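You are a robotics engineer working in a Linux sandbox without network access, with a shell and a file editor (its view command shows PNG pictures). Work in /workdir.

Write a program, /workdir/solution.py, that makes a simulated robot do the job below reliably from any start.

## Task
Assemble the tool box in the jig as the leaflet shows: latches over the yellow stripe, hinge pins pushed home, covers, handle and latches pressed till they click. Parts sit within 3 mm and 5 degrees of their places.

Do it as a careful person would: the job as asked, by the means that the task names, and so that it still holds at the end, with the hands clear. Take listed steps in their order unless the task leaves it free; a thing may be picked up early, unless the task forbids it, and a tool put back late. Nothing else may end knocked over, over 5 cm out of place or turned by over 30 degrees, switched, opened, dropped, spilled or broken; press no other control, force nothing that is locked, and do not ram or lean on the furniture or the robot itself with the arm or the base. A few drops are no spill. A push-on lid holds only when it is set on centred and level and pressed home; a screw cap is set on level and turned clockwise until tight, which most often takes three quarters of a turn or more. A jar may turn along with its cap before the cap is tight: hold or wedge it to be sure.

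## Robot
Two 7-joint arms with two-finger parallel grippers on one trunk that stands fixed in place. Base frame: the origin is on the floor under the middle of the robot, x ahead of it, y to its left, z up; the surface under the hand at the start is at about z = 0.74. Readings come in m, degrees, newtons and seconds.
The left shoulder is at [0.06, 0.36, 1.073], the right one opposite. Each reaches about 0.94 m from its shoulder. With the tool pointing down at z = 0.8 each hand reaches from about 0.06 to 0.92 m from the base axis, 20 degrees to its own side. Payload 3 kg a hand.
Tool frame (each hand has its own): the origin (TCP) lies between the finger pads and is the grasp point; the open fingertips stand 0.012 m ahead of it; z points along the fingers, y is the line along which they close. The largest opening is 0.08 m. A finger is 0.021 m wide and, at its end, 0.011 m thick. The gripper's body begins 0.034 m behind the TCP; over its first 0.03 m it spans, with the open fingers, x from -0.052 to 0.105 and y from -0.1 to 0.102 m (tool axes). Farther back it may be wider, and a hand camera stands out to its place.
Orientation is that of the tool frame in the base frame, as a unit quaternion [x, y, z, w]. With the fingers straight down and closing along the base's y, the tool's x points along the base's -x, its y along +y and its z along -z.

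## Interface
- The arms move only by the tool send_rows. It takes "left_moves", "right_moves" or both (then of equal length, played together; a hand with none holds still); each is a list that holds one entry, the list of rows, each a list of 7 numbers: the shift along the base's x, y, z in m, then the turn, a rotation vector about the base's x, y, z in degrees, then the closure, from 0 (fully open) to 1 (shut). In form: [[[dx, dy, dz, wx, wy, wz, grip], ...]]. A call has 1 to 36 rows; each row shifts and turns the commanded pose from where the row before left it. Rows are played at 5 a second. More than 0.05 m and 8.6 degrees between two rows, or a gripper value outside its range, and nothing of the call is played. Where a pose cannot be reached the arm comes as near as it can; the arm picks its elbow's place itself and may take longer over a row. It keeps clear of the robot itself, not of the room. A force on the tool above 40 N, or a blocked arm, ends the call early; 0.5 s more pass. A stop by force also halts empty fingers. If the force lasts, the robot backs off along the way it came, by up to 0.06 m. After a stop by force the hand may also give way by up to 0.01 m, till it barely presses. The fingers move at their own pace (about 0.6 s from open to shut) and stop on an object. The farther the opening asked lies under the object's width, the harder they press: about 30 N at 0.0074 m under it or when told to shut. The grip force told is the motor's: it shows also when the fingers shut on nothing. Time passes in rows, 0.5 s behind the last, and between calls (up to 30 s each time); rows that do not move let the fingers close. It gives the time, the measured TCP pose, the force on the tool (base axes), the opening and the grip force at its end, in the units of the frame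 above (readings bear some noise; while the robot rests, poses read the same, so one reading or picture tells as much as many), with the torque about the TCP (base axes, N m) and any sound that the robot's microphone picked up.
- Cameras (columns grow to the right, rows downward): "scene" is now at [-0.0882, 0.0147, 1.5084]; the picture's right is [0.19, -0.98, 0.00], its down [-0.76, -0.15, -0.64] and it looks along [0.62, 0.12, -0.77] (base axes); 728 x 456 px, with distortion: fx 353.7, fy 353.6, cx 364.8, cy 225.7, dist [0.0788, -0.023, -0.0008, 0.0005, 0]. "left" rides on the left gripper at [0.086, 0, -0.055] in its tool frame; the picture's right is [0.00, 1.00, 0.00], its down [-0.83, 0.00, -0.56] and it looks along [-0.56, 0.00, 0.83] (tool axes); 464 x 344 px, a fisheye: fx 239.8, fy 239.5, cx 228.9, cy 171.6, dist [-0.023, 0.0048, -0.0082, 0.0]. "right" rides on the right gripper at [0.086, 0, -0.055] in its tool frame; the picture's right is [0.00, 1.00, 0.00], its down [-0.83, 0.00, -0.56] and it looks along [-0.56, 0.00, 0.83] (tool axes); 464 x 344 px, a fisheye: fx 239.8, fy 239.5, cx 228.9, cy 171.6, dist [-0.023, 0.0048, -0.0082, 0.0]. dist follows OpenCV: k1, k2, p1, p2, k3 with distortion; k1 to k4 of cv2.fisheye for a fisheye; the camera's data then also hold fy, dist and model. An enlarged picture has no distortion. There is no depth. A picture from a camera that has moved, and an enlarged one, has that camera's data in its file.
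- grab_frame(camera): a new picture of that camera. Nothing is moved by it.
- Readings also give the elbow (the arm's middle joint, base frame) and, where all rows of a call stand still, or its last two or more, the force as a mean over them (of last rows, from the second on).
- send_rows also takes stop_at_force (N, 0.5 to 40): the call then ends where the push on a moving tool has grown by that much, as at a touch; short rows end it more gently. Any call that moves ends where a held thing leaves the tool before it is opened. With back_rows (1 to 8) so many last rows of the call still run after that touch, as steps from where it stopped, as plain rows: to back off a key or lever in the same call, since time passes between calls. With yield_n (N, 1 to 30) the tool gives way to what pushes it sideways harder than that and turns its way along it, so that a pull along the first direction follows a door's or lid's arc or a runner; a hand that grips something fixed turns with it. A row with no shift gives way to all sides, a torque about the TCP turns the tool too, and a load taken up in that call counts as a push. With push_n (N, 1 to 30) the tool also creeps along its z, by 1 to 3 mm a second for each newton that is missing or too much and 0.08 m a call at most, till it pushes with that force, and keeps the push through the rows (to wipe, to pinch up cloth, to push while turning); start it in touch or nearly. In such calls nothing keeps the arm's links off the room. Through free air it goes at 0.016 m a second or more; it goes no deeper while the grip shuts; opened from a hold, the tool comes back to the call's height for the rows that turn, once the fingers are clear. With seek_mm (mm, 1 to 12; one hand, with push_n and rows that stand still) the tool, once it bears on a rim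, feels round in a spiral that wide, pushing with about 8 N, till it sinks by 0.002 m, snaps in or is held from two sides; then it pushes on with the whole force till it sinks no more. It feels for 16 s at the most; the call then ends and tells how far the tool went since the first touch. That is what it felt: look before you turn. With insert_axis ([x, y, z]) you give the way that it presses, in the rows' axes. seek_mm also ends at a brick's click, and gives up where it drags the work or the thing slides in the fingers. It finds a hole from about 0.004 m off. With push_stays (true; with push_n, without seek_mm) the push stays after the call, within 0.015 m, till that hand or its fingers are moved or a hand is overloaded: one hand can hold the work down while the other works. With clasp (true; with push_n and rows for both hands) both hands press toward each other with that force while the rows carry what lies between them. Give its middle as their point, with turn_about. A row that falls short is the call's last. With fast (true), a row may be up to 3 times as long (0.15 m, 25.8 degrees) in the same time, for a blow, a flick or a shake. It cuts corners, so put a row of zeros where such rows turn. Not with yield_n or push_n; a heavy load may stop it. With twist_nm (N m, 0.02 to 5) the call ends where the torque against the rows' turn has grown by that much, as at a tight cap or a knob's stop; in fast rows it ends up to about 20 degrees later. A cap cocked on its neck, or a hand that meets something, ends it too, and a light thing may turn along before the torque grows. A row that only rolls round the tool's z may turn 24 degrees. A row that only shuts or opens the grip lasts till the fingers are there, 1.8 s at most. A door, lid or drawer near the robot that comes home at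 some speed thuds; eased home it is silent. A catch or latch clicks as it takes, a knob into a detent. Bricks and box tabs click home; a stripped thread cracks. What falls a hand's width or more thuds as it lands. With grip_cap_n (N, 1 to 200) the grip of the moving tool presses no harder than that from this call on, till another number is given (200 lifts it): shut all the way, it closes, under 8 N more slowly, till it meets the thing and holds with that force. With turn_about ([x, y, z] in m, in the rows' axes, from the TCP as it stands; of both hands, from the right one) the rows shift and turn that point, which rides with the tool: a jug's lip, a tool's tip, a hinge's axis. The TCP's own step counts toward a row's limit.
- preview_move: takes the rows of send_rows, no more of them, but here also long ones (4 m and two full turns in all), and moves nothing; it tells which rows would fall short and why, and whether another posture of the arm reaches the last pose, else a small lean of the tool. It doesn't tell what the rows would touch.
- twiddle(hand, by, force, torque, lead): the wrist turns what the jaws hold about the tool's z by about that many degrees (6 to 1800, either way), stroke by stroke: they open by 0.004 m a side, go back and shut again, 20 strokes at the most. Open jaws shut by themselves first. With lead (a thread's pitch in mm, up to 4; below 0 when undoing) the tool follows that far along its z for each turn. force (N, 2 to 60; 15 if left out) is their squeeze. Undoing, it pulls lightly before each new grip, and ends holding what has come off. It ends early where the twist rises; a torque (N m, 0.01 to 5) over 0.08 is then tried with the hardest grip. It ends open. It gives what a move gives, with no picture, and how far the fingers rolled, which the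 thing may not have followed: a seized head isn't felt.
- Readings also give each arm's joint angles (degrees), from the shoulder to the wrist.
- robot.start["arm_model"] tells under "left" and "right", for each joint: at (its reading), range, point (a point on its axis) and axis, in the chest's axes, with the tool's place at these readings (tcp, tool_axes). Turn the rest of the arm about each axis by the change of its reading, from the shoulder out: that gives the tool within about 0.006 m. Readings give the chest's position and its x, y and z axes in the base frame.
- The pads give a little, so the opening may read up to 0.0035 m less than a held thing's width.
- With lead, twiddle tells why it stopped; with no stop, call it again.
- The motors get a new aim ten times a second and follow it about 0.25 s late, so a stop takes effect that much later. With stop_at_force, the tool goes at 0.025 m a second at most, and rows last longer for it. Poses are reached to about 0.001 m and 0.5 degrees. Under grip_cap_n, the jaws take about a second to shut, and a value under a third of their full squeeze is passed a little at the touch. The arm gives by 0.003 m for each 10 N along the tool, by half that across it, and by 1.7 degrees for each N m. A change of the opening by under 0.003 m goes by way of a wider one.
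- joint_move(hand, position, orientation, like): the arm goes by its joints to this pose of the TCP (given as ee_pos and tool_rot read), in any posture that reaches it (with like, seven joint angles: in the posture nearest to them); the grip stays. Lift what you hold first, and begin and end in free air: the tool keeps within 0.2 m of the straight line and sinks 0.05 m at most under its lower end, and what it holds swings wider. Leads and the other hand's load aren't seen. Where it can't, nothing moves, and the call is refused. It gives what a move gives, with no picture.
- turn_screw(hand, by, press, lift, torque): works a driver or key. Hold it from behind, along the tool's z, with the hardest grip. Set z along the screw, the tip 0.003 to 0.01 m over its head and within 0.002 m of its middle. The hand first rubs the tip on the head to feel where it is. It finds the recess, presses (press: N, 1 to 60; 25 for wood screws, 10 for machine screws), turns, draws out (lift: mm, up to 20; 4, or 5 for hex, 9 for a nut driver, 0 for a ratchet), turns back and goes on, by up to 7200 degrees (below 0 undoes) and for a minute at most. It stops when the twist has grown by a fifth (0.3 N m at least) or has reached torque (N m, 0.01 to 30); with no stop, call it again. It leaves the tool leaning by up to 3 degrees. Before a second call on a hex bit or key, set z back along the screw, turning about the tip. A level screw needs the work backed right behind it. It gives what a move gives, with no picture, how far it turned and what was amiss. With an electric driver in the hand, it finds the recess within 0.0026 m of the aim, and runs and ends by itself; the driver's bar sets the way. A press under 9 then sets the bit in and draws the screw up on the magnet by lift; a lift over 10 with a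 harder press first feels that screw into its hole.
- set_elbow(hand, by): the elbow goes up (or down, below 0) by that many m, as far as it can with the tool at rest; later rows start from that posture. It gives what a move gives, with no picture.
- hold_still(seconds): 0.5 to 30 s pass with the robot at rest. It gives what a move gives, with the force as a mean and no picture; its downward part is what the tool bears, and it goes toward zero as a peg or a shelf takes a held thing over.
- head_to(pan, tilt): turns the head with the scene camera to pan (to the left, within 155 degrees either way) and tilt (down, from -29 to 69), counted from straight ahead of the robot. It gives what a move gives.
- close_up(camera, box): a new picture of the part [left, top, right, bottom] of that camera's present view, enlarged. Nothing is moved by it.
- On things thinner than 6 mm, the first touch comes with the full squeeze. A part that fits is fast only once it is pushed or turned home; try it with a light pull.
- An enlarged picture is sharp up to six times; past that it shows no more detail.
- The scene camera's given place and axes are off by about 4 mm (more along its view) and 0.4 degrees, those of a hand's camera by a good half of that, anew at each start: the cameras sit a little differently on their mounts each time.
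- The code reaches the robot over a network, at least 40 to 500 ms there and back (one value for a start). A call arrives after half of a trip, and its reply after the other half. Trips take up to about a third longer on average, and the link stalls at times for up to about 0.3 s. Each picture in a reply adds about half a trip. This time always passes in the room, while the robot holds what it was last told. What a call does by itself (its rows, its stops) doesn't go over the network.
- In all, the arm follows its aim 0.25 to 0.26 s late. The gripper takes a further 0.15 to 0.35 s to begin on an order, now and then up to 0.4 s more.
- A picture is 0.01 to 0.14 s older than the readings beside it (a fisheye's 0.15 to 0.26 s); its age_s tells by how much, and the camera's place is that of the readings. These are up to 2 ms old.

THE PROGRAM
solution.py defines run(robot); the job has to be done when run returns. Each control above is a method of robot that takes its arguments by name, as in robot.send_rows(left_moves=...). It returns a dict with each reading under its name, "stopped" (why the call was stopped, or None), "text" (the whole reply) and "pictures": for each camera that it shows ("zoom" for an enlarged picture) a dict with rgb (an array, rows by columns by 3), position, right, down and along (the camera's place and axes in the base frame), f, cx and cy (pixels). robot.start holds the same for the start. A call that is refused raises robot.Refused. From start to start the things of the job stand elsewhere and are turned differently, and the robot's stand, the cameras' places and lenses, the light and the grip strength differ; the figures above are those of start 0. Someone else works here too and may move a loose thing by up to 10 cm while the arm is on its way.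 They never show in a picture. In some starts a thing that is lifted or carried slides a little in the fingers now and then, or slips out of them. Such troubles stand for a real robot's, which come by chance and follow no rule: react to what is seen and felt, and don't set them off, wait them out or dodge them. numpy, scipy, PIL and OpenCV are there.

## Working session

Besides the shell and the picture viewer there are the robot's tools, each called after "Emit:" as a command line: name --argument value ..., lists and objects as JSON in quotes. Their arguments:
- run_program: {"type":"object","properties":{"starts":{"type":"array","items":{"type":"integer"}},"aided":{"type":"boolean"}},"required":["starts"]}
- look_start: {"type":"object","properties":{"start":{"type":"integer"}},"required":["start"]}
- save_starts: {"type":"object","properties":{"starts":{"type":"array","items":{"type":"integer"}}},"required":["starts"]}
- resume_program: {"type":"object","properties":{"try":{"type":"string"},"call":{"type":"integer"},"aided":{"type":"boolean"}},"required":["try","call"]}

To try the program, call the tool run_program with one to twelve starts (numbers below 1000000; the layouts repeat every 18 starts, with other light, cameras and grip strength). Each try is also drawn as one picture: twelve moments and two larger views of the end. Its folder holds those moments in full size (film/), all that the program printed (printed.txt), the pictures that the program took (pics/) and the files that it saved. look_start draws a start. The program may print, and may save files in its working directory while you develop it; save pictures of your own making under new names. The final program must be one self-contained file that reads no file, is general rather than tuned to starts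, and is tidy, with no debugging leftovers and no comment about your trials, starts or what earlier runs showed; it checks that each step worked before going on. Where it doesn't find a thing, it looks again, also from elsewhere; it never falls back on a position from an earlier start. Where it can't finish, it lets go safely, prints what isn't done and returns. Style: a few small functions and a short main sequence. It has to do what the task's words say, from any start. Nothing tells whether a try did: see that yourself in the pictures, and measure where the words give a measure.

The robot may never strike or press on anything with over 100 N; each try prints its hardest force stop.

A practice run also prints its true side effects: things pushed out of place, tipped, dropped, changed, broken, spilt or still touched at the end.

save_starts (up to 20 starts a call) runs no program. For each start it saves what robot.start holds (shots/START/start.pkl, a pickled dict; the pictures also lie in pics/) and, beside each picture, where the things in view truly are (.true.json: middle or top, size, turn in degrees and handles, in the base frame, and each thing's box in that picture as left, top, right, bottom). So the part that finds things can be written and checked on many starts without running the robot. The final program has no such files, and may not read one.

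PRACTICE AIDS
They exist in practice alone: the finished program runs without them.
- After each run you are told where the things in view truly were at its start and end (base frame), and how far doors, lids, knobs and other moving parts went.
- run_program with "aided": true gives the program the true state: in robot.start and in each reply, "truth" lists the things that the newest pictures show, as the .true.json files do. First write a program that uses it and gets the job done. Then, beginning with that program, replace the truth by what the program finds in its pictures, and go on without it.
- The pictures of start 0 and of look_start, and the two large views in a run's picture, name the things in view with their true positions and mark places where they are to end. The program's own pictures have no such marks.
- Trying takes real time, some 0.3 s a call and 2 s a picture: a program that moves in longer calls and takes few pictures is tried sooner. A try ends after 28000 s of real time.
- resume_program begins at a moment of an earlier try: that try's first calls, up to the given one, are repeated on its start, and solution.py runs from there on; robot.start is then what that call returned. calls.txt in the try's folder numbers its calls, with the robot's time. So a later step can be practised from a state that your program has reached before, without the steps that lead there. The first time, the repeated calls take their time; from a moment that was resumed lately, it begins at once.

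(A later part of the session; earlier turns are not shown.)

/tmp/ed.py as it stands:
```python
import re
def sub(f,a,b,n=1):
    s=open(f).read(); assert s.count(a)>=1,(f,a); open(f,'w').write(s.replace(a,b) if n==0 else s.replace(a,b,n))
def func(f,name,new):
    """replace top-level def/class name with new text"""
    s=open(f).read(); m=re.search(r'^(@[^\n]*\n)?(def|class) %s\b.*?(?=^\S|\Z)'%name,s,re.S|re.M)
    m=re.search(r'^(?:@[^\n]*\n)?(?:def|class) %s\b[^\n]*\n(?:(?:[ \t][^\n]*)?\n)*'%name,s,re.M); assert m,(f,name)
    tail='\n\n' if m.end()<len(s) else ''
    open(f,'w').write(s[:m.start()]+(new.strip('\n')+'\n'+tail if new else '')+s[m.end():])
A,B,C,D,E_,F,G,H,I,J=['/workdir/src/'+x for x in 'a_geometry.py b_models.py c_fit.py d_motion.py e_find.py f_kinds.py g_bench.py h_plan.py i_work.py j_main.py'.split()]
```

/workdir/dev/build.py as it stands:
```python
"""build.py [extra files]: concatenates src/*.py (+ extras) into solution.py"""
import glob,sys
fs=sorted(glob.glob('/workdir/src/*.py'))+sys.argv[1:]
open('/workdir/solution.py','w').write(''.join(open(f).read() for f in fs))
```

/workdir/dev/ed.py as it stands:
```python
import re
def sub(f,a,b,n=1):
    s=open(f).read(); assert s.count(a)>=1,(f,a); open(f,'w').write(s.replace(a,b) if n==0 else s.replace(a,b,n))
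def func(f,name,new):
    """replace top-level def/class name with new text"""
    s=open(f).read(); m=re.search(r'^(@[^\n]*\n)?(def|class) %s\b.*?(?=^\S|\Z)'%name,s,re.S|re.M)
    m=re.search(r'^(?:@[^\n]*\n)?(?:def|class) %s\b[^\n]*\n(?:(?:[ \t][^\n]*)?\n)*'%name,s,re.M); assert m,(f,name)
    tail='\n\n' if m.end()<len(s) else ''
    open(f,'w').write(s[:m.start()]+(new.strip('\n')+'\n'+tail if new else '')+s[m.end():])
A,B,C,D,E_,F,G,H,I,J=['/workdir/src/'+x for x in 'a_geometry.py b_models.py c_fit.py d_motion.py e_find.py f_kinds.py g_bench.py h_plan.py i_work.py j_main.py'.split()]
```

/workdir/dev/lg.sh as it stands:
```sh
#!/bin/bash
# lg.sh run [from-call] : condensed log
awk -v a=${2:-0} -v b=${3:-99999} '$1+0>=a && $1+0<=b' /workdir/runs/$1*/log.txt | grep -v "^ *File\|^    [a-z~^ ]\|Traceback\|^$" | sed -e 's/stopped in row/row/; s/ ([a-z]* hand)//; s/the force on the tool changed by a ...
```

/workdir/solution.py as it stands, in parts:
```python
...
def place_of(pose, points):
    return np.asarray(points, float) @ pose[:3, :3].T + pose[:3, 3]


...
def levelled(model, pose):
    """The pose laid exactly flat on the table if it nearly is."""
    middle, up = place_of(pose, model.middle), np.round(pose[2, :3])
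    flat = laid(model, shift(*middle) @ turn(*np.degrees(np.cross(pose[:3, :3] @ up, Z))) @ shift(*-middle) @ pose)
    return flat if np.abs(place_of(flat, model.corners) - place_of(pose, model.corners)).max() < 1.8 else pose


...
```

```bash
cd /workdir; for r in runs/033_*; do echo $r; grep "SEARCHED\|TROUBLE\|None" $r/log.txt | sed 's/  */ /g' | cut -c1-150; done
```

```text
runs/033_start0
 88 159.7 SEARCHED body changed by 1.1 mm 0.1 deg mid [752.8 480.1 784.5] up [-0.0, -0.0, 1.0] yaw -99
115 219.7 SEARCHED lid changed by 1.5 mm 0.8 deg mid [ 655.7 -254.1 755. ] up [0.01, 0.0, 1.0] yaw -103
142 289.0 SEARCHED latch changed by 1.1 mm 0.6 deg mid [404.7 -21.2 777.4] up [0.0, 0.01, 1.0] yaw -90
166 330.3 SEARCHED latch changed by 4.0 mm 7.1 deg mid [369.7 -22.6 750.2] up [-0.12, 0.99, -0.0] yaw -176
runs/033_start1
 86 124.2 SEARCHED body changed by 0.6 mm 0.1 deg mid [891.3 480.2 784.5] up [-0.0, -0.0, 1.0] yaw 35
113 174.3 SEARCHED lid changed by 3.2 mm 1.1 deg mid [ 842. -314.3 753.5] up [0.01, 0.01, 1.0] yaw -116
140 234.7 SEARCHED latch changed by 0.8 mm 0.5 deg mid [642.4 335.9 746.8] up [0.0, 1.0, 0.0] yaw 88
164 269.5 SEARCHED latch changed by 4.3 mm 5.9 deg mid [519. -61.2 749.7] up [-0.09, 0.99, 0.04] yaw 160
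runs/033_start2
 84 135.3 SEARCHED body changed by 1.8 mm 0.8 deg mid [691.4 390.1 785.4] up [-0.0, -0.01, 1.0] yaw -122
111 188.5 SEARCHED lid changed by 4.2 mm 1.4 deg mid [ 694.6 -417.8 753.4] up [0.0, 0.02, 1.0] yaw -135
142 256.7 SEARCHED latch changed by 0.5 mm 0.0 deg mid [499.1 104.4 746.8] up [0.0, 1.0, -0.0] yaw 165
170 306.1 SEARCHED latch changed by 4.0 mm 8.0 deg mid [ 373. -134.1 750.1] up [-0.14, 0.99, -0.0] yaw -175
runs/033_start3
 84 162.2 SEARCHED body changed by 1.0 mm 0.1 deg mid [746.4 329.2 784.5] up [-0.0, -0.0, 1.0] yaw -88
111 224.2 SEARCHED lid changed by 4.4 mm 0.5 deg mid [ 928.1 -347.6 754.4] up [0.01, 0.01, 1.0] yaw 137
138 298.7 SEARCHED latch changed by 0.5 mm 0.0 deg mid [577.7 -49.9 746.8] up [-0.0, 1.0, -0.0] yaw -123
162 349.6 SEARCHED latch changed by 0.4 mm 0.2 deg mid [ 573.1 -133.2 746.8] up [0.0, 1.0, -0.0] yaw 89
runs/033_start32
 85 146.2 SEARCHED body changed by 1.2 mm 0.5 deg mid [728.5 303.1 784.9] up [-0.01, -0.0, 1.0] yaw -89
112 200.5 SEARCHED lid changed by 3.4 mm 0.4 deg mid [ 819. -397.9 754.4] up [-0.0, 0.0, 1.0] yaw -83
136 263.6 SEARCHED latch changed by 19.0 mm 4.2 deg mid [ 807.6 -164.9 758.2] up [-0.04, 1.0, 0.06] yaw 102
160 307.2 SEARCHED latch changed by 9.7 mm 12.9 deg mid [824. -81.9 754.6] up [-0.16, 0.98, -0.15] yaw 45
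runs/033_start4
 84 120.0 SEARCHED body changed by 0.3 mm 0.1 deg mid [656.4 296.1 784.5] up [0.0, 0.0, 1.0] yaw 88
111 169.4 SEARCHED lid changed by 2.2 mm 0.7 deg mid [ 660. -399.5 754.8] up [0.0, 0.0, 1.0] yaw -102
139 234.1 SEARCHED latch changed by 1.0 mm 0.2 deg mid [ 331.4 -153. 746.8] up [0.0, 1.0, 0.0] yaw -150
163 269.3 SEARCHED latch changed by 4.8 mm 8.0 deg mid [ 437.3 -106. 751.6] up [-0.14, 0.99, 0.01] yaw -10
runs/033_start5
 84 135.4 SEARCHED body changed by 0.1 mm 0.1 deg mid [760.4 346.2 784.5] up [-0.0, 0.0, 1.0] yaw 169
111 192.5 SEARCHED lid changed by 1.7 mm 1.2 deg mid [ 705. -355.9 755.1] up [-0.01, -0.02, 1.0] yaw 92
141 261.9 SEARCHED latch changed by 0.2 mm 0.3 deg mid [530.7 29. 746.8] up [-0.0, 1.0, -0.0] yaw 3
169 308.9 SEARCHED latch changed by 0.5 mm 0.0 deg mid [ 410.1 -219.8 746.8] up [0.0, 1.0, -0.0] yaw -5
runs/033_start50
 85 143.1 SEARCHED body changed by 0.9 mm 0.1 deg mid [728.2 302.8 784.5] up [-0.0, -0.0, 1.0] yaw -89
112 202.2 SEARCHED lid changed by 2.8 mm 0.5 deg mid [ 818.7 -398.1 756. ] up [-0.0, -0.0, 1.0] yaw -83
136 268.1 SEARCHED latch changed by 9.2 mm 12.9 deg mid [823.8 -82.1 754.4] up [-0.15, 0.98, -0.16] yaw 45
160 310.6 SEARCHED latch changed by 18.9 mm 2.8 deg mid [ 807.7 -164.8 758.4] up [-0.03, 1.0, 0.03] yaw 103
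runs/033_start6
 85 138.4 SEARCHED body changed by 1.1 mm 0.6 deg mid [708.6 267.6 784.3] up [-0.01, -0.01, 1.0] yaw -105
112 190.1 SEARCHED lid changed by 2.4 mm 0.7 deg mid [ 761.5 -486.6 754.4] up [0.01, 0.0, 1.0] yaw -111
140 258.3 SEARCHED latch changed by 0.5 mm 0.3 deg mid [ 525.8 -161.8 746.8] up [-0.0, 1.0, 0.0] yaw -174
164 298.8 SEARCHED latch changed by 11.4 mm 15.8 deg mid [563.2 -21.5 756.2] up [-0.11, 0.96, -0.25] yaw -112
runs/033_start7
 84 153.3 SEARCHED body changed by 1.8 mm 0.4 deg mid [668.4 454.8 783.1] up [0.0, 0.0, 1.0] yaw -79
111 209.8 SEARCHED lid changed by 3.1 mm 1.1 deg mid [ 690.7 -343.5 753.8] up [-0.0, 0.02, 1.0] yaw 169
138 283.3 SEARCHED latch changed by 4.4 mm 6.0 deg mid [373.3 -10.6 750.8] up [-0.1, 0.99, 0.04] yaw 166
165 335.4 SEARCHED latch changed by 0.5 mm 0.1 deg mid [ 682.8 -181.6 746.8] up [-0.0, 1.0, 0.0] yaw -30
runs/033_start8
 84 126.8 SEARCHED body changed by 0.9 mm 0.9 deg mid [808. 327.8 785. ] up [0.0, -0.02, 1.0] yaw -76
111 178.8 SEARCHED lid changed by 5.1 mm 0.7 deg mid [ 790.1 -432. 753.1] up [-0.0, -0.01, 1.0] yaw 79
135 238.2 SEARCHED latch changed by 3.4 mm 6.1 deg mid [ 595.9 -122. 750.1] up [-0.09, 1.0, 0.05] yaw -23
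159 274.7 SEARCHED latch changed by 10.8 mm 177.8 deg mid [ 742.4 -162.7 757. ] up [-0.14, 0.95, -0.26] yaw -28
runs/033_start9
 85 129.3 SEARCHED body changed by 1.5 mm 0.5 deg mid [786.8 495.6 785.8] up [0.0, 0.01, 1.0] yaw 68
112 184.1 SEARCHED lid changed by 1.8 mm 0.5 deg mid [ 718.6 -220.6 756. ] up [-0.0, -0.0, 1.0] yaw -90
139 247.9 SEARCHED latch changed by 0.9 mm 0.3 deg mid [517. -87.7 746.8] up [-0.0, 1.0, -0.0] yaw -6
166 288.4 SEARCHED latch changed by 4.8 mm 6.4 deg mid [474.2 3.8 751.4] up [0.11, 0.99, -0.02] yaw -12
```

```bash
cd /workdir && python - <<'E'
exec(open('/workdir/dev/ed.py').read())
sub(E_,'''    return flat if np.abs(place_of(flat, model.corners) - place_of(pose, model.corners)).max() < 1.8 else pose
''','''    change = np.abs(place_of(flat, model.corners) - place_of(pose, model.corners)).max()
    return flat if change < max(1.8, model.radius / 25) else pose
''')
E
python dev/build.py dev/x_trace.py; python -c "import ast;ast.parse(open('/workdir/solution.py').read())"
```

```text
(no output)
```

Emit:
run_program --starts '[68,54,56,57,60,62,63,67,69,70,71,64]'

```text
start 68: the program ran to its end; ended at 2050 s after 1108 calls; force stops 18, the hardest at 40 N; side effects: none; picture: runs/034_start68/film.png
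truly, at the start (base frame, m): tool box body middle [0.729, 0.303, 0.784], turned -89.0 degrees; small box lid middle [0.819, -0.398, 0.756], turned -83.0 degrees; divider middle [0.538, 0.137, 0.772], turned -90.0 degrees; divider middle [0.538, 0.093, 0.772], turned -90.0 degrees; parts cup middle [0.567, 0.462, 0.769], turned 74.0 degrees; parts cup middle [0.492, 0.285, 0.769], turned -66.0 degrees; parts cup middle [0.589, 0.346, 0.769], turned -82.0 degrees; parts cup middle [0.595, 0.236, 0.769], turned -82.0 degrees; hinge pin middle [0.525, 0.032, 0.765], turned -90.0 degrees; bit holder middle [0.522, -0.283, 0.747], turned -47.0 degrees; hinge pin middle [0.525, -0.012, 0.765], turned -90.0 degrees; bit holder middle [0.464, -0.071, 0.747], turned -173.0 degrees; compartment cover middle [0.608, -0.39, 0.75], turned -102.0 degrees; clip latch middle [0.824, -0.082, 0.754], turned 45.0 degrees; compartment cover middle [0.519, -0.57, 0.75], turned 152.0 degrees; clip latch middle [0.808, -0.165, 0.758], turned 103.0 degrees
truly, at the end (base frame, m): tool box body middle [0.72, -0.05, 0.796], turned -90.0 degrees; small box lid middle [0.718, -0.049, 0.832], turned -90.0 degrees; divider middle [0.716, -0.092, 0.784], turned -90.0 degrees; divider middle [0.716, -0.007, 0.784], turned 90.0 degrees; parts cup middle [0.746, 0.037, 0.785], turned -90.0 degrees; parts cup middle [0.684, 0.037, 0.785], turned 90.0 degrees; parts cup middle [0.686, -0.137, 0.785], turned 90.0 degrees; parts cup middle [0.747, -0.136, 0.785], turned -90.0 degrees; hinge pin middle [0.79, -0.161, 0.832], turned 0.0 degrees; bit holder middle [0.716, 0.051, 0.833], turned 90.0 degrees; hinge pin middle [0.789, 0.062, 0.832], turned 180.0 degrees; bit holder middle [0.715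, -0.149, 0.833], turned 90.0 degrees; compartment cover middle [0.716, 0.051, 0.854], turned 90.0 degrees; clip latch middle [0.643, -0.124, 0.832], turned -90.0 degrees; compartment cover middle [0.716, -0.15, 0.854], turned 90.0 degrees; clip latch middle [0.643, 0.026, 0.832], turned -91.0 degrees
196 the latch has slipped out of the fingers
250 the latch has slipped out of the fingers
298 the latch has slipped out of the fingers
346 the latch has slipped out of the fingers
389 the latch has slipped out of the fingers
433 the latch has slipped out of the fingers
480 the latch has slipped out of the fingers
544 the body has slipped out of the fingers
686 the red cup has slipped out of the fingers

start 54: the program ran to its end; ended at 1004 s after 631 calls; force stops 0; side effects: none; picture: runs/034_start54/film.png
truly, at the start (base frame, m): tool box body middle [0.753, 0.48, 0.784], turned -99.0 degrees; small box lid middle [0.655, -0.254, 0.756], turned -103.0 degrees; divider middle [0.438, 0.287, 0.772], turned -90.0 degrees; divider middle [0.438, 0.243, 0.772], turned -90.0 degrees; parts cup middle [0.39, 0.564, 0.769], turned -149.0 degrees; parts cup middle [0.397, 0.419, 0.769], turned 24.0 degrees; parts cup middle [0.529, 0.526, 0.769], turned -91.0 degrees; parts cup middle [0.584, 0.391, 0.769], turned -51.0 degrees; hinge pin middle [0.425, 0.182, 0.765], turned -90.0 degrees; bit holder middle [0.454, -0.324, 0.747], turned -85.0 degrees; hinge pin middle [0.425, 0.138, 0.765], turned -90.0 degrees; bit holder middle [0.467, -0.165, 0.747], turned -86.0 degrees; compartment cover middle [0.431, -0.232, 0.75], turned -92.0 degrees; clip latch middle [0.369, -0.023, 0.75], turned -176.0 degrees; compartment cover middle [0.46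, -0.396, 0.75], turned 94.0 degrees; clip latch middle [0.405, -0.021, 0.777], turned -90.0 degrees
truly, at the end (base frame, m): tool box body middle [0.62, 0.1, 0.796], turned -90.0 degrees; small box lid middle [0.618, 0.1, 0.832], turned -90.0 degrees; divider middle [0.616, 0.057, 0.784], turned 90.0 degrees; divider middle [0.616, 0.143, 0.784], turned -90.0 degrees; parts cup middle [0.647, 0.187, 0.785], turned -90.0 degrees; parts cup middle [0.584, 0.187, 0.785], turned 90.0 degrees; parts cup middle [0.586, 0.012, 0.785], turned -90.0 degrees; parts cup middle [0.647, 0.014, 0.785], turned 90.0 degrees; hinge pin middle [0.69, 0.211, 0.832], turned -179.0 degrees; bit holder middle [0.616, 0.201, 0.833], turned 90.0 degrees; hinge pin middle [0.69, -0.011, 0.832], turned -1.0 degrees; bit holder middle [0.616, 0.0, 0.833], turned -90.0 degrees; compartment cover middle [0.616, 0.201, 0.854], turned 90.0 degrees; clip latch middle [0.543, 0.025, 0.832], turned -90.0 degrees; compartment cover middle [0.616, 0.0, 0.854], turned 90.0 degrees; clip latch middle [0.543, 0.175, 0.832], turned -91.0 degrees

start 56: the program ran to its end; ended at 1323 s after 772 calls; force stops 0; side effects: none; picture: runs/034_start56/film.png
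truly, at the start (base frame, m): tool box body middle [0.692, 0.39, 0.784], turned -122.0 degrees; small box lid middle [0.694, -0.417, 0.756], turned -135.0 degrees; divider middle [0.438, 0.187, 0.772], turned -90.0 degrees; divider middle [0.438, 0.143, 0.772], turned -90.0 degrees; parts cup middle [0.373, 0.448, 0.769], turned 88.0 degrees; parts cup middle [0.407, 0.302, 0.769], turned -90.0 degrees; parts cup middle [0.477, 0.407, 0.769], turned -77.0 degrees; parts cup middle [0.497, 0.273, 0.769], turned -81.0 degrees; hinge pin middle [0.425, 0.082, 0.765], turned -90.0 degrees; bit holder middle [0.6, -0.226, 0.747], turned -98.0 degrees; hinge pin middle [0.425, 0.038, 0.765], turned -90.0 degrees; bit holder middle [0.435, -0.257, 0.747], turned -105.0 degrees; compartment cover middle [0.455, -0.368, 0.75], turned -99.0 degrees; clip latch middle [0.499, 0.104, 0.747], turned 166.0 degrees; compartment cover middle [0.433, -0.516, 0.75], turned 122.0 degrees; clip latch middle [0.373, -0.134, 0.75], turned -175.0 degrees
truly, at the end (base frame, m): tool box body middle [0.619, 0.0, 0.796], turned -90.0 degrees; small box lid middle [0.618, 0.0, 0.832], turned -90.0 degrees; divider middle [0.615, 0.043, 0.784], turned -90.0 degrees; divider middle [0.615, -0.043, 0.784], turned -90.0 degrees; parts cup middle [0.585, 0.086, 0.785], turned 90.0 degrees; parts cup middle [0.646, 0.088, 0.785], turned -90.0 degrees; parts cup middle [0.585, -0.087, 0.785], turned -90.0 degrees; parts cup middle [0.646, -0.086, 0.785], turned 90.0 degrees; hinge pin middle [0.689, -0.111, 0.832], turned 1.0 degrees; bit holder middle [0.616, -0.1, 0.833], turned -90.0 degrees; hinge pin middle [0.689, 0.112, 0.832], turned -179.0 degrees; bit holder middle [0.615, 0.1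, 0.833], turned 90.0 degrees; compartment cover middle [0.615, 0.101, 0.854], turned 90.0 degrees; clip latch middle [0.543, 0.075, 0.832], turned -90.0 degrees; compartment cover middle [0.616, -0.1, 0.854], turned 90.0 degrees; clip latch middle [0.543, -0.075, 0.832], turned -89.0 degrees
570 the cover is not where it was

start 57: the program ran to its end; ended at 1305 s after 824 calls; force stops 0; side effects: none; picture: runs/034_start57/film.png
truly, at the start (base frame, m): tool box body middle [0.747, 0.329, 0.784], turned -88.0 degrees; small box lid middle [0.927, -0.348, 0.756], turned 137.0 degrees; divider middle [0.538, 0.187, 0.772], turned -90.0 degrees; divider middle [0.538, 0.143, 0.772], turned -90.0 degrees; parts cup middle [0.493, 0.503, 0.769], turned -119.0 degrees; parts cup middle [0.498, 0.264, 0.769], turned 16.0 degrees; parts cup middle [0.594, 0.446, 0.769], turned 2.0 degrees; parts cup middle [0.612, 0.3, 0.769], turned -99.0 degrees; hinge pin middle [0.525, 0.082, 0.765], turned -90.0 degrees; bit holder middle [0.598, 0.057, 0.747], turned -2.0 degrees; hinge pin middle [0.525, 0.038, 0.765], turned -90.0 degrees; bit holder middle [0.623, -0.217, 0.747], turned 28.0 degrees; compartment cover middle [0.582, -0.345, 0.75], turned -89.0 degrees; clip latch middle [0.578, -0.05, 0.747], turned -123.0 degrees; compartment cover middle [0.542, -0.526, 0.75], turned -11.0 degrees; clip latch middle [0.573, -0.133, 0.747], turned 90.0 degrees
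truly, at the end (base frame, m): tool box body middle [0.719, 0.001, 0.796], turned -90.0 degrees; small box lid middle [0.718, 0.001, 0.832], turned -90.0 degrees; divider middle [0.716, -0.043, 0.784], turned -90.0 degrees; divider middle [0.716, 0.044, 0.784], turned 90.0 degrees; parts cup middle [0.685, 0.088, 0.785], turned -90.0 degrees; parts cup middle [0.746, 0.087, 0.785], turned -90.0 degrees; parts cup middle [0.685, -0.087, 0.785], turned -90.0 degrees; parts cup middle [0.746, -0.087, 0.785], turned 90.0 degrees; hinge pin middle [0.789, 0.112, 0.832], turned 180.0 degrees; bit holder middle [0.715, 0.101, 0.833], turned 90.0 degrees; hinge pin middle [0.79, -0.111, 0.832], turned 0.0 degrees; bit holder middle [0.715, -0.099, 0.833], turned 90.0 degrees; compartment cover middle [0.715, 0.101, 0.854], turned 90.0 degrees; clip latch middle [0.642, 0.076, 0.832], turned -90.0 degrees; compartment cover middle [0.716, -0.099, 0.854], turned -90.0 degrees; clip latch middle [0.643, -0.074, 0.832], turned -89.0 degrees
344 the red cup has slipped out of the fingers
545 the holder is not where it was
647 the cover has slipped out of the fingers

start 60: the program ran to its end; ended at 1179 s after 678 calls; force stops 0; side effects: none; picture: runs/034_start60/film.png
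truly, at the start (base frame, m): tool box body middle [0.709, 0.268, 0.784], turned -105.0 degrees; small box lid middle [0.761, -0.486, 0.756], turned -110.0 degrees; divider middle [0.488, 0.137, 0.772], turned -90.0 degrees; divider middle [0.488, 0.093, 0.772], turned -90.0 degrees; parts cup middle [0.487, 0.455, 0.769], turned -174.0 degrees; parts cup middle [0.45, 0.22, 0.769], turned -14.0 degrees; parts cup middle [0.454, 0.352, 0.769], turned -79.0 degrees; parts cup middle [0.548, 0.238, 0.769], turned -89.0 degrees; hinge pin middle [0.475, 0.032, 0.765], turned -90.0 degrees; bit holder middle [0.553, -0.252, 0.747], turned -112.0 degrees; hinge pin middle [0.475, -0.012, 0.765], turned -90.0 degrees; bit holder middle [0.488, -0.326, 0.747], turned -89.0 degrees; compartment cover middle [0.519, -0.386, 0.75], turned -91.0 degrees; clip latch middle [0.526, -0.162, 0.747], turned -174.0 degrees; compartment cover middle [0.545, -0.521, 0.75], turned -38.0 degrees; clip latch middle [0.564, -0.021, 0.756], turned -112.0 degrees
truly, at the end (base frame, m): tool box body middle [0.67, -0.05, 0.796], turned -90.0 degrees; small box lid middle [0.668, -0.05, 0.832], turned -90.0 degrees; divider middle [0.665, -0.007, 0.784], turned -90.0 degrees; divider middle [0.666, -0.094, 0.784], turned -90.0 degrees; parts cup middle [0.635, 0.037, 0.785], turned 90.0 degrees; parts cup middle [0.696, 0.037, 0.785], turned 90.0 degrees; parts cup middle [0.635, -0.137, 0.785], turned 90.0 degrees; parts cup middle [0.697, -0.137, 0.785], turned 90.0 degrees; hinge pin middle [0.739, 0.061, 0.831], turned -180.0 degrees; bit holder middle [0.666, -0.151, 0.833], turned -90.0 degrees; hinge pin middle [0.74, -0.161, 0.832], turned 0.0 degrees; bit holder middle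 [0.665, 0.049, 0.833], turned 90.0 degrees; compartment cover middle [0.665, 0.05, 0.854], turned 90.0 degrees; clip latch middle [0.593, -0.126, 0.832], turned -90.0 degrees; compartment cover middle [0.666, -0.151, 0.854], turned -90.0 degrees; clip latch middle [0.592, 0.024, 0.832], turned -90.0 degrees

start 62: the program ran to its end; ended at 1515 s after 849 calls; force stops 0; side effects: none; picture: runs/034_start62/film.png
truly, at the start (base frame, m): tool box body middle [0.808, 0.328, 0.784], turned -76.0 degrees; small box lid middle [0.789, -0.432, 0.756], turned 79.0 degrees; divider middle [0.588, 0.187, 0.772], turned -90.0 degrees; divider middle [0.588, 0.143, 0.772], turned -90.0 degrees; parts cup middle [0.599, 0.502, 0.769], turned -98.0 degrees; parts cup middle [0.529, 0.292, 0.769], turned -29.0 degrees; parts cup middle [0.615, 0.4, 0.769], turned -78.0 degrees; parts cup middle [0.638, 0.265, 0.769], turned -108.0 degrees; hinge pin middle [0.575, 0.082, 0.765], turned -90.0 degrees; bit holder middle [0.576, -0.213, 0.747], turned 90.0 degrees; hinge pin middle [0.575, 0.038, 0.765], turned -90.0 degrees; bit holder middle [0.582, -0.284, 0.747], turned -87.0 degrees; compartment cover middle [0.582, -0.356, 0.75], turned -86.0 degrees; clip latch middle [0.742, -0.163, 0.757], turned -28.0 degrees; compartment cover middle [0.584, -0.492, 0.75], turned 109.0 degrees; clip latch middle [0.596, -0.122, 0.75], turned -23.0 degrees
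truly, at the end (base frame, m): tool box body middle [0.769, 0.001, 0.796], turned -90.0 degrees; small box lid middle [0.768, 0.001, 0.832], turned -90.0 degrees; divider middle [0.766, -0.042, 0.784], turned -90.0 degrees; divider middle [0.766, 0.044, 0.784], turned 90.0 degrees; parts cup middle [0.797, 0.086, 0.785], turned -90.0 degrees; parts cup middle [0.734, 0.087, 0.785], turned 90.0 degrees; parts cup middle [0.734, -0.088, 0.785], turned -90.0 degrees; parts cup middle [0.797, -0.087, 0.785], turned 90.0 degrees; hinge pin middle [0.84, -0.11, 0.832], turned 0.0 degrees; bit holder middle [0.765, 0.102, 0.833], turned -90.0 degrees; hinge pin middle [0.839, 0.112, 0.832], turned 180.0 degrees; bit holder middle [0.766, -0.1, 0.833], turned 90.0 degrees; compartment cover middle [0.765, 0.101, 0.854], turned 90.0 degrees; clip latch middle [0.692, 0.076, 0.832], turned -90.0 degrees; compartment cover middle [0.766, -0.099, 0.854], turned -90.0 degrees; clip latch middle [0.693, -0.074, 0.832], turned -89.0 degrees
169 the handle has slipped out of the fingers
318 the yellow cup has slipped out of the fingers
450 the red cup has slipped out of the fingers

start 63: the program ran to its end; ended at 1340 s after 715 calls; force stops 0; side effects: none; picture: runs/034_start63/film.png
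truly, at the start (base frame, m): tool box body middle [0.787, 0.496, 0.784], turned 68.0 degrees; small box lid middle [0.718, -0.221, 0.756], turned -90.0 degrees; divider middle [0.538, 0.287, 0.772], turned -90.0 degrees; divider middle [0.538, 0.243, 0.772], turned -90.0 degrees; parts cup middle [0.557, 0.648, 0.769], turned -147.0 degrees; parts cup middle [0.504, 0.414, 0.769], turned -179.0 degrees; parts cup middle [0.549, 0.511, 0.769], turned -126.0 degrees; parts cup middle [0.609, 0.403, 0.769], turned -79.0 degrees; hinge pin middle [0.525, 0.182, 0.765], turned -90.0 degrees; bit holder middle [0.514, 0.102, 0.747], turned 89.0 degrees; hinge pin middle [0.525, 0.138, 0.765], turned -90.0 degrees; bit holder middle [0.544, -0.162, 0.747], turned -102.0 degrees; compartment cover middle [0.545, -0.262, 0.75], turned -79.0 degrees; clip latch middle [0.517, -0.087, 0.747], turned -6.0 degrees; compartment cover middle [0.63, -0.416, 0.75], turned 94.0 degrees; clip latch middle [0.474, 0.004, 0.75], turned -12.0 degrees
truly, at the end (base frame, m): tool box body middle [0.719, 0.1, 0.796], turned -90.0 degrees; small box lid middle [0.718, 0.101, 0.832], turned -90.0 degrees; divider middle [0.716, 0.057, 0.784], turned 90.0 degrees; divider middle [0.715, 0.143, 0.784], turned -90.0 degrees; parts cup middle [0.746, 0.188, 0.785], turned 90.0 degrees; parts cup middle [0.684, 0.187, 0.785], turned 90.0 degrees; parts cup middle [0.684, 0.014, 0.785], turned 90.0 degrees; parts cup middle [0.746, 0.013, 0.785], turned 90.0 degrees; hinge pin middle [0.789, 0.212, 0.832], turned -179.0 degrees; bit holder middle [0.715, 0.0, 0.833], turned 90.0 degrees; hinge pin middle [0.789, -0.01, 0.831], turned 0.0 degrees; bit holder middle [0.716, 0.201, 0.833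], turned 90.0 degrees; compartment cover middle [0.715, 0.201, 0.854], turned 90.0 degrees; clip latch middle [0.642, 0.175, 0.832], turned -90.0 degrees; compartment cover middle [0.715, 0.0, 0.854], turned -90.0 degrees; clip latch middle [0.642, 0.025, 0.832], turned -89.0 degrees
342 the lid is not where it was

start 67: the program ran to its end; ended at 1112 s after 665 calls; force stops 0; side effects: none; picture: runs/034_start67/film.png
truly, at the start (base frame, m): tool box body middle [0.779, 0.39, 0.784], turned -89.0 degrees; small box lid middle [0.815, -0.239, 0.756], turned -3.0 degrees; divider middle [0.538, 0.237, 0.772], turned -90.0 degrees; divider middle [0.538, 0.193, 0.772], turned -90.0 degrees; parts cup middle [0.493, 0.5, 0.769], turned -14.0 degrees; parts cup middle [0.493, 0.317, 0.769], turned -82.0 degrees; parts cup middle [0.616, 0.505, 0.769], turned -114.0 degrees; parts cup middle [0.645, 0.324, 0.769], turned -102.0 degrees; hinge pin middle [0.525, 0.132, 0.765], turned -90.0 degrees; bit holder middle [0.506, -0.168, 0.747], turned -90.0 degrees; hinge pin middle [0.525, 0.088, 0.765], turned -90.0 degrees; bit holder middle [0.565, -0.207, 0.747], turned -92.0 degrees; compartment cover middle [0.589, -0.318, 0.75], turned -100.0 degrees; clip latch middle [0.434, 0.0, 0.747], turned 85.0 degrees; compartment cover middle [0.694, -0.437, 0.75], turned 71.0 degrees; clip latch middle [0.632, -0.144, 0.747], turned 171.0 degrees
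truly, at the end (base frame, m): tool box body middle [0.72, 0.05, 0.796], turned -90.0 degrees; small box lid middle [0.718, 0.05, 0.832], turned -90.0 degrees; divider middle [0.716, 0.007, 0.784], turned 90.0 degrees; divider middle [0.716, 0.093, 0.784], turned 90.0 degrees; parts cup middle [0.685, 0.137, 0.785], turned -90.0 degrees; parts cup middle [0.746, 0.136, 0.785], turned 90.0 degrees; parts cup middle [0.684, -0.037, 0.785], turned 90.0 degrees; parts cup middle [0.747, -0.037, 0.785], turned 90.0 degrees; hinge pin middle [0.79, -0.061, 0.832], turned -1.0 degrees; bit holder middle [0.716, -0.05, 0.833], turned 90.0 degrees; hinge pin middle [0.79, 0.161, 0.832], turned -179.0 degrees; bit holder middle [0.716, 0.151, 0.833], turned 90.0 degrees; compartment cover middle [0.716, 0.15, 0.854], turned 90.0 degrees; clip latch middle [0.643, -0.025, 0.832], turned -90.0 degrees; compartment cover middle [0.716, -0.05, 0.854], turned 90.0 degrees; clip latch middle [0.643, 0.125, 0.832], turned -90.0 degrees

start 69: the program ran to its end; ended at 1145 s after 686 calls; force stops 1, the hardest at 40 N; side effects: none; picture: runs/034_start69/film.png
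truly, at the start (base frame, m): tool box body middle [0.724, 0.26, 0.784], turned -85.0 degrees; small box lid middle [0.664, -0.373, 0.756], turned -94.0 degrees; divider middle [0.488, 0.137, 0.772], turned -90.0 degrees; divider middle [0.488, 0.093, 0.772], turned -90.0 degrees; parts cup middle [0.434, 0.31, 0.769], turned -91.0 degrees; parts cup middle [0.451, 0.197, 0.769], turned 179.0 degrees; parts cup middle [0.496, 0.503, 0.769], turned 153.0 degrees; parts cup middle [0.569, 0.319, 0.769], turned -111.0 degrees; hinge pin middle [0.475, 0.032, 0.765], turned -90.0 degrees; bit holder middle [0.488, -0.232, 0.747], turned -83.0 degrees; hinge pin middle [0.475, -0.012, 0.765], turned -90.0 degrees; bit holder middle [0.504, -0.315, 0.747], turned -79.0 degrees; compartment cover middle [0.475, -0.393, 0.75], turned -95.0 degrees; clip latch middle [0.539, -0.011, 0.747], turned 5.0 degrees; compartment cover middle [0.468, -0.576, 0.75], turned 143.0 degrees; clip latch middle [0.405, -0.059, 0.749], turned 104.0 degrees
truly, at the end (base frame, m): tool box body middle [0.669, -0.051, 0.796], turned -90.0 degrees; small box lid middle [0.667, -0.051, 0.832], turned -90.0 degrees; divider middle [0.665, -0.008, 0.784], turned -90.0 degrees; divider middle [0.665, -0.093, 0.784], turned -90.0 degrees; parts cup middle [0.635, 0.036, 0.785], turned -90.0 degrees; parts cup middle [0.696, 0.037, 0.785], turned -90.0 degrees; parts cup middle [0.633, -0.138, 0.785], turned -90.0 degrees; parts cup middle [0.695, -0.138, 0.785], turned 90.0 degrees; hinge pin middle [0.739, 0.061, 0.832], turned 179.0 degrees; bit holder middle [0.664, 0.05, 0.833], turned 90.0 degrees; hinge pin middle [0.738, -0.162, 0.832], turned 1.0 degrees; bit holder middle [0.664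, -0.151, 0.833], turned -90.0 degrees; compartment cover middle [0.664, 0.049, 0.854], turned 90.0 degrees; clip latch middle [0.591, 0.024, 0.832], turned -90.0 degrees; compartment cover middle [0.664, -0.151, 0.854], turned 90.0 degrees; clip latch middle [0.591, -0.126, 0.832], turned -90.0 degrees

start 70: the program ran to its end; ended at 1146 s after 674 calls; force stops 0; side effects: none; picture: runs/034_start70/film.png
truly, at the start (base frame, m): tool box body middle [0.815, 0.286, 0.784], turned 69.0 degrees; small box lid middle [0.741, -0.478, 0.756], turned 179.0 degrees; divider middle [0.538, 0.087, 0.772], turned -90.0 degrees; divider middle [0.538, 0.043, 0.772], turned -90.0 degrees; parts cup middle [0.501, 0.371, 0.769], turned -79.0 degrees; parts cup middle [0.515, 0.189, 0.769], turned -64.0 degrees; parts cup middle [0.613, 0.318, 0.769], turned -104.0 degrees; parts cup middle [0.625, 0.179, 0.769], turned -101.0 degrees; hinge pin middle [0.525, -0.018, 0.765], turned -90.0 degrees; bit holder middle [0.576, -0.197, 0.747], turned -149.0 degrees; hinge pin middle [0.525, -0.062, 0.765], turned -90.0 degrees; bit holder middle [0.574, -0.358, 0.747], turned -84.0 degrees; compartment cover middle [0.504, -0.423, 0.75], turned 93.0 degrees; clip latch middle [0.706, -0.3, 0.747], turned -88.0 degrees; compartment cover middle [0.54, -0.563, 0.75], turned 162.0 degrees; clip latch middle [0.45, -0.019, 0.747], turned -101.0 degrees
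truly, at the end (base frame, m): tool box body middle [0.719, -0.1, 0.796], turned -90.0 degrees; small box lid middle [0.718, -0.1, 0.832], turned -90.0 degrees; divider middle [0.716, -0.057, 0.784], turned -90.0 degrees; divider middle [0.716, -0.143, 0.784], turned -90.0 degrees; parts cup middle [0.685, -0.014, 0.785], turned 90.0 degrees; parts cup middle [0.746, -0.013, 0.785], turned -90.0 degrees; parts cup middle [0.685, -0.186, 0.785], turned 90.0 degrees; parts cup middle [0.747, -0.188, 0.785], turned -91.0 degrees; hinge pin middle [0.789, 0.011, 0.832], turned -179.0 degrees; bit holder middle [0.716, 0.0, 0.833], turned 90.0 degrees; hinge pin middle [0.79, -0.211, 0.832], turned 0.0 degrees; bit holder middle [0.716, -0.201, 0.833], turned -90.0 degrees; compartment cover middle [0.716, 0.0, 0.854], turned -90.0 degrees; clip latch middle [0.643, -0.175, 0.832], turned -90.0 degrees; compartment cover middle [0.716, -0.201, 0.854], turned -90.0 degrees; clip latch middle [0.643, -0.025, 0.832], turned -90.0 degrees

start 71: the program did not end by itself; ended at 14412 s after 5600 calls; force stops 0; side effects: tb handle on the floor; picture: runs/034_start71/film.png
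truly, at the start (base frame, m): tool box body middle [0.805, 0.333, 0.784], turned -177.0 degrees; small box lid middle [0.715, -0.452, 0.756], turned -81.0 degrees; divider middle [0.488, 0.137, 0.772], turned -90.0 degrees; divider middle [0.488, 0.093, 0.772], turned -90.0 degrees; parts cup middle [0.608, 0.23, 0.769], turned 90.0 degrees; parts cup middle [0.532, 0.492, 0.769], turned 165.0 degrees; parts cup middle [0.446, 0.359, 0.769], turned -107.0 degrees; parts cup middle [0.481, 0.249, 0.769], turned -150.0 degrees; hinge pin middle [0.475, 0.032, 0.765], turned -90.0 degrees; bit holder middle [0.421, -0.017, 0.747], turned -142.0 degrees; hinge pin middle [0.475, -0.012, 0.765], turned -90.0 degrees; bit holder middle [0.464, -0.556, 0.747], turned -87.0 degrees; compartment cover middle [0.468, -0.388, 0.75], turned -88.0 degrees; clip latch middle [0.78, -0.211, 0.753], turned 29.0 degrees; compartment cover middle [0.524, -0.483, 0.75], turned -84.0 degrees; clip latch middle [0.56, -0.3, 0.747], turned -125.0 degrees
truly, at the end (base frame, m): tool box body middle [0.669, -0.05, 0.796], turned -90.0 degrees; small box lid middle [0.668, -0.05, 0.832], turned -90.0 degrees; divider middle [0.666, -0.006, 0.784], turned -90.0 degrees; divider middle [0.666, -0.093, 0.784], turned -90.0 degrees; parts cup middle [0.696, 0.038, 0.785], turned -90.0 degrees; parts cup middle [0.635, 0.037, 0.785], turned 90.0 degrees; parts cup middle [0.634, -0.137, 0.785], turned 90.0 degrees; parts cup middle [0.696, -0.137, 0.785], turned 90.0 degrees; hinge pin middle [0.739, 0.061, 0.832], turned -180.0 degrees; bit holder middle [0.666, -0.15, 0.833], turned 90.0 degrees; hinge pin middle [0.74, -0.161, 0.832], turned 0.0 degrees; bit holder middle [0.665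, 0.05, 0.833], turned 90.0 degrees; compartment cover middle [0.666, -0.15, 0.854], turned -90.0 degrees; clip latch middle [0.809, -0.27, 0.747], turned 150.0 degrees; compartment cover middle [0.666, 0.05, 0.854], turned 90.0 degrees; clip latch middle [0.56, -0.3, 0.747], turned -125.0 degrees
302 the red cup has slipped out of the fingers
372 the red cup has slipped out of the fingers
630 the handle has slipped out of the fingers
678 the handle has slipped out of the fingers
1185 the handle is not to be seen
1449 the left hand did not get where it was going
1958 the handle is not to be seen
2430 the handle is not to be seen
2944 the handle is not to be seen
3458 the handle is not to be seen
3966 the handle is not to be seen
4438 the handle is not to be seen
4953 the handle is not to be seen
5460 the handle is not to be seen

start 64: the program ran to its end; ended at 1212 s after 744 calls; force stops 0; side effects: none; picture: runs/034_start64/film.png
truly, at the start (base frame, m): tool box body middle [0.802, 0.258, 0.784], turned -95.0 degrees; small box lid middle [0.772, -0.42, 0.756], turned -91.0 degrees; divider middle [0.588, 0.087, 0.772], turned -90.0 degrees; divider middle [0.588, 0.043, 0.772], turned -90.0 degrees; parts cup middle [0.57, 0.431, 0.769], turned -29.0 degrees; parts cup middle [0.546, 0.28, 0.769], turned 8.0 degrees; parts cup middle [0.647, 0.317, 0.769], turned -106.0 degrees; parts cup middle [0.645, 0.215, 0.769], turned -86.0 degrees; hinge pin middle [0.575, -0.018, 0.765], turned -90.0 degrees; bit holder middle [0.585, -0.302, 0.747], turned -107.0 degrees; hinge pin middle [0.575, -0.062, 0.765], turned -90.0 degrees; bit holder middle [0.59, -0.36, 0.747], turned -87.0 degrees; compartment cover middle [0.573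, -0.438, 0.75], turned -103.0 degrees; clip latch middle [0.749, -0.266, 0.755], turned -89.0 degrees; compartment cover middle [0.657, -0.657, 0.75], turned 58.0 degrees; clip latch middle [0.513, -0.057, 0.747], turned -36.0 degrees
truly, at the end (base frame, m): tool box body middle [0.77, -0.1, 0.796], turned -90.0 degrees; small box lid middle [0.769, -0.1, 0.832], turned -90.0 degrees; divider middle [0.766, -0.143, 0.784], turned 90.0 degrees; divider middle [0.765, -0.056, 0.784], turned 90.0 degrees; parts cup middle [0.734, -0.013, 0.785], turned 90.0 degrees; parts cup middle [0.797, -0.014, 0.785], turned -90.0 degrees; parts cup middle [0.735, -0.186, 0.785], turned 89.0 degrees; parts cup middle [0.796, -0.187, 0.785], turned -91.0 degrees; hinge pin middle [0.84, 0.012, 0.832], turned -179.0 degrees; bit holder middle [0.766, 0.0, 0.833], turned 90.0 degrees; hinge pin middle [0.84, -0.211, 0.832], turned -1.0 degrees; bit holder middle [0.766, -0.2, 0.833], turned 90.0 degrees; compartment cover middle [0.766, 0.0, 0.854], turned 90.0 degrees; clip latch middle [0.693, -0.025, 0.832], turned -90.0 degrees; compartment cover middle [0.766, -0.201, 0.854], turned 90.0 degrees; clip latch middle [0.693, -0.175, 0.832], turned -90.0 degrees
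232 the divider is not where it was
```

```bash
cd /workdir; cp -r src /tmp/src_034; W=210 dev/lg.sh 034_start71 610 700; for r in runs/034_*; do tail -1 $r/log.txt | cut -c1-40; done
```

```text
612 1051.7 ! right ['heard: snap'] at [668.2 -150.2 866.2] F [-0.5, 0.3, 3.3] w 10.8
612 1051.7 let go [99.7 0.6 90.1 -0.3 0.4 0] F [-0.5 0.3 3.3]
616 1055.7 fit COVER pic 616 d [-0.8 0 -1.3 0.2 0.4 0.3] q 0.96 0.91 mid [665.8 -149.7 852.5] yaw -89.6
616 1055.7 off [-0.8 0.1 0.3]
616 1055.7 === assemble handle [0 0 10.3] real 1549
624 1069.3 fit HANDLE pic 624 d [-0.5 1.9 0.1 0 0.1 -0.1] q 0.72 0.77 mid [428.5 -201.9 765.4] yaw 122.0
624 1069.3 pick HANDLE@[428 -202 765] Hold(left c4.3 w22 at [405 -165 785] spin -58 lean [0 0] post [56 38 0 108 0 33 -1])
627 1075.4 closed 21.7 of 22 F [0.6 -0.1 -0.3]
628 1077.0 insert Hold(left c4.0 w22 at [666 -6 872] spin -89 lean [-0 0] post [31 41 0 88 0 50 -58]) LID@[668 -50 832] [0 0 10 0 0 0]
630 1080.9 ! left stopped: the held thing left the tool ['heard: thud'] at [665.7 -6 928.7] F [0.6, -0.9, -0.1] w 0.0
630 1080.9 TROUBLE the handle has slipped out of the fingers
639 1088.4 search HANDLE@[666 -50 909] 
639 1088.4 study [665.6 -50.2 760] 160.73048161028396 300
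651 1104.4 study [550.4 -95 766.7] 86.46096322056789 220.73048161028396
667 1127.2 examined handle [659, 663, 667] [550.4 -95 766.7] (array([526 , -94 , 751.3]), [-0.0, -1.0, -0.0], -88) real 15
667 1127.2 === assemble handle [0 0 10.3] real 1675
671 1151.7 fit HANDLE pic 671 d [-0 0.2 -0.9 -0.2 0 -0.5] q 0.81 0.70 mid [526 -93.7 750.4] yaw -88.7
671 1151.7 pick HANDLE@[526 -94 750] Hold(left c7.5 w20 at [513 -139 759] spin 1 lean [0 -16] post [47 45 0 101 -30 24 76])
674 1158.0 closed 19.3 of 20 F [0 0.3 -1]
675 1159.6 hand_over Route(Hold(right c0.0 w21 at [666 -50 871] spin 90 lean [-0 0] post [27 36 0 96 0 47 -62]) meet [519 45 956 42 19 -36])
677 1163.8 unlike left [41 -5 0 135 24 68 -15] [32 -5 8 135 25 68 -15]
678 1167.0 TROUBLE the handle has slipped out of the fingers
679 1167.9 ! left row 2: the held thing left the tool ['heard: thud, thud, thud'] at [490.7 59.6 991.3] F [0.4, 0.3, -0.4] w 0.0
680 1168.7 ! left ['heard: thud'] at [490.8 59.6 991.3] F [-0.4, -0.5, -0.4] w 0.0
687 1174.4 search HANDLE@[520 27 974] 
687 1174.4 study [519.9 26.6 760] 160.73048161028396 300
699 1189.3 study [364.9 46.6 875] 86.46096322056789 220.73048161028396
631 1004.2 END real 1491
772 1323.2 END real 1915
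824 1305.0 END real 1967
678 1179.4 END real 1726
849 1515.4 END real 2213
715 1339.7 END real 1944
744 1212.2 END real 1821
665 1111.7 END real 1660
1108 2049.9 END real 2725
686 1144.9 END real 1758
674 1146.0 END real 1697
5568 14412.1 study  [306.9 -97.2 754.4] 
```

```bash
cd /workdir && awk '$1+0>=620 && $1+0<=631' runs/034_start71/all.txt | cut -c1-150; echo; awk '$1+0>=668 && $1+0<=680' runs/034_start71/all.txt | cut -c1-150; grep -n "^ *\(62[0-9]\|630\|67[0-9]\)[.: ]" runs/034_start71/calls.txt | cut -c1-200 | tail -8
```

```text
620 1063.5 l 1  [ 380.1  540.2 1129.9] [-0.3, 0.4, -0.3] 33.9 [-29 -34   0 142   0  71  -9] 
621 1065.6 l 0  [ 562.8  237.4 1078.4] [-0.1, -0.2, -0.5] 33.9 [  6  -5   6 123   0  61  -6] 
622 1067.7 l 0  [ 405.5 -166.3  896.1] [0.1, -0.4, 0.3] 33.9 [ 53  26   3 109  -1  44   0] 
623 1069.3 l 4  [ 405.  -166.7  827.6] [0.4, -1.0, -0.3] 33.9 [ 55  33   1 109   0  37   0] 
625 1072.3 l 4  [ 405.1 -164.5  810.3] [0.2, 0.0, 0.5] 33.9 [ 55  35   1 109  -1  35   0] 
626 1074.2 l 6 6 [ 405.  -164.5  785.3] [0.5, 0.8, 0.7] 33.9 [ 55  38   1 108  -1  32   0] 
627 1075.4 l 1  [ 405.1 -164.6  785.3] [0.6, -0.1, -0.3] 21.7 [ 55  38   1 108  -1  33   0] 
628 1077.0 l 5 20 [ 405.1 -164.6  797.3] [0.6, 0.4, 0.5] 21.7 [ 55  37   1 108  -1  34   0] 
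629 1078.4 l 3  [ 404.5 -165.   930. ] [0.3, 0.2, -1.4] 21.7 [ 54  23   2 108  -1  48   0] 
630 1080.9 l 0  [665.7  -6.  928.7] [0.6, -0.9, -0.1] 0.0 [ 29  36   1  87   0  56 -58] STOP
631 1082.1 l 3  [665.5  -6.3 949.2] [0.3, 0.0, 0.1] 0.0 [ 29  34   1  86   0  58 -58] 

668 1145.0 l 1  [551.  -94.9 918.2] [0.5, 0.4, -0.2] 32.0 [  42   30    0   98    0   51 -119] 
669 1150.2 l 0  [ 513.9 -139.8  898.9] [-1.0, 0.3, 0.0] 32.0 [ 50  29  -1 106 -20  35  67] 
670 1151.7 l 4  [ 513.5 -139.5  822.6] [-0.3, -0.5, 0.2] 32.0 [ 51  38  -3 105 -22  28  70] 
672 1154.1 l 4  [ 513.5 -138.7  806.2] [0.0, 0.3, 0.2] 32.0 [ 51  40  -3 104 -22  27  70] 
673 1156.8 l 10 6 [ 513.  -138.3  758.7] [-0.8, -0.7, 0.1] 32.0 [ 51  45  -3 102 -25  23  72] 
674 1158.0 l 1  [ 513.  -138.3  758.5] [0.0, 0.3, -1.0] 19.3 [ 51  45  -3 102 -25  23  72] 
675 1159.6 l 5 20 [ 513.4 -139.4  770.8] [-0.6, 0.4, 0.2] 19.3 [ 51  44  -3 103 -24  24  72] 
676 1160.9 l 3  [ 512.7 -138.7  903.1] [-0.3, -0.4, -1.4] 19.3 [ 49  29   0 106 -21  35  66] 
677 1163.8 l 0  [339.2  30.  997.8] [1.3, 0.1, -1.1] 19.3 [ 32  -5   8 135  25  68 -15] 
678 1167.0 l 0  [489.6  60.  989.8] [-0.4, 0.1, 0.3] 0.0 [  11   20    3  116   60   92 -110] 
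679 1167.9 l 3  [490.7  59.6 991.3] [0.4, 0.3, -0.4] 0.0 [  11   20    3  115   60   92 -110] STOP
680 1168.7 l 1  [490.8  59.6 991.3] [-0.4, -0.5, -0.4] 0.0 [  11   20    3  115   60   92 -110] 
672:672 1154.1 s send_rows
673:673 1156.8 s send_rows
674:674 1158.0 s send_rows
675:675 1159.6 s send_rows
676:676 1160.9 s send_rows
677:677 1163.8 s joint_move
678:678 1167.0 s joint_move
679:679 1167.9 s send_rows
```

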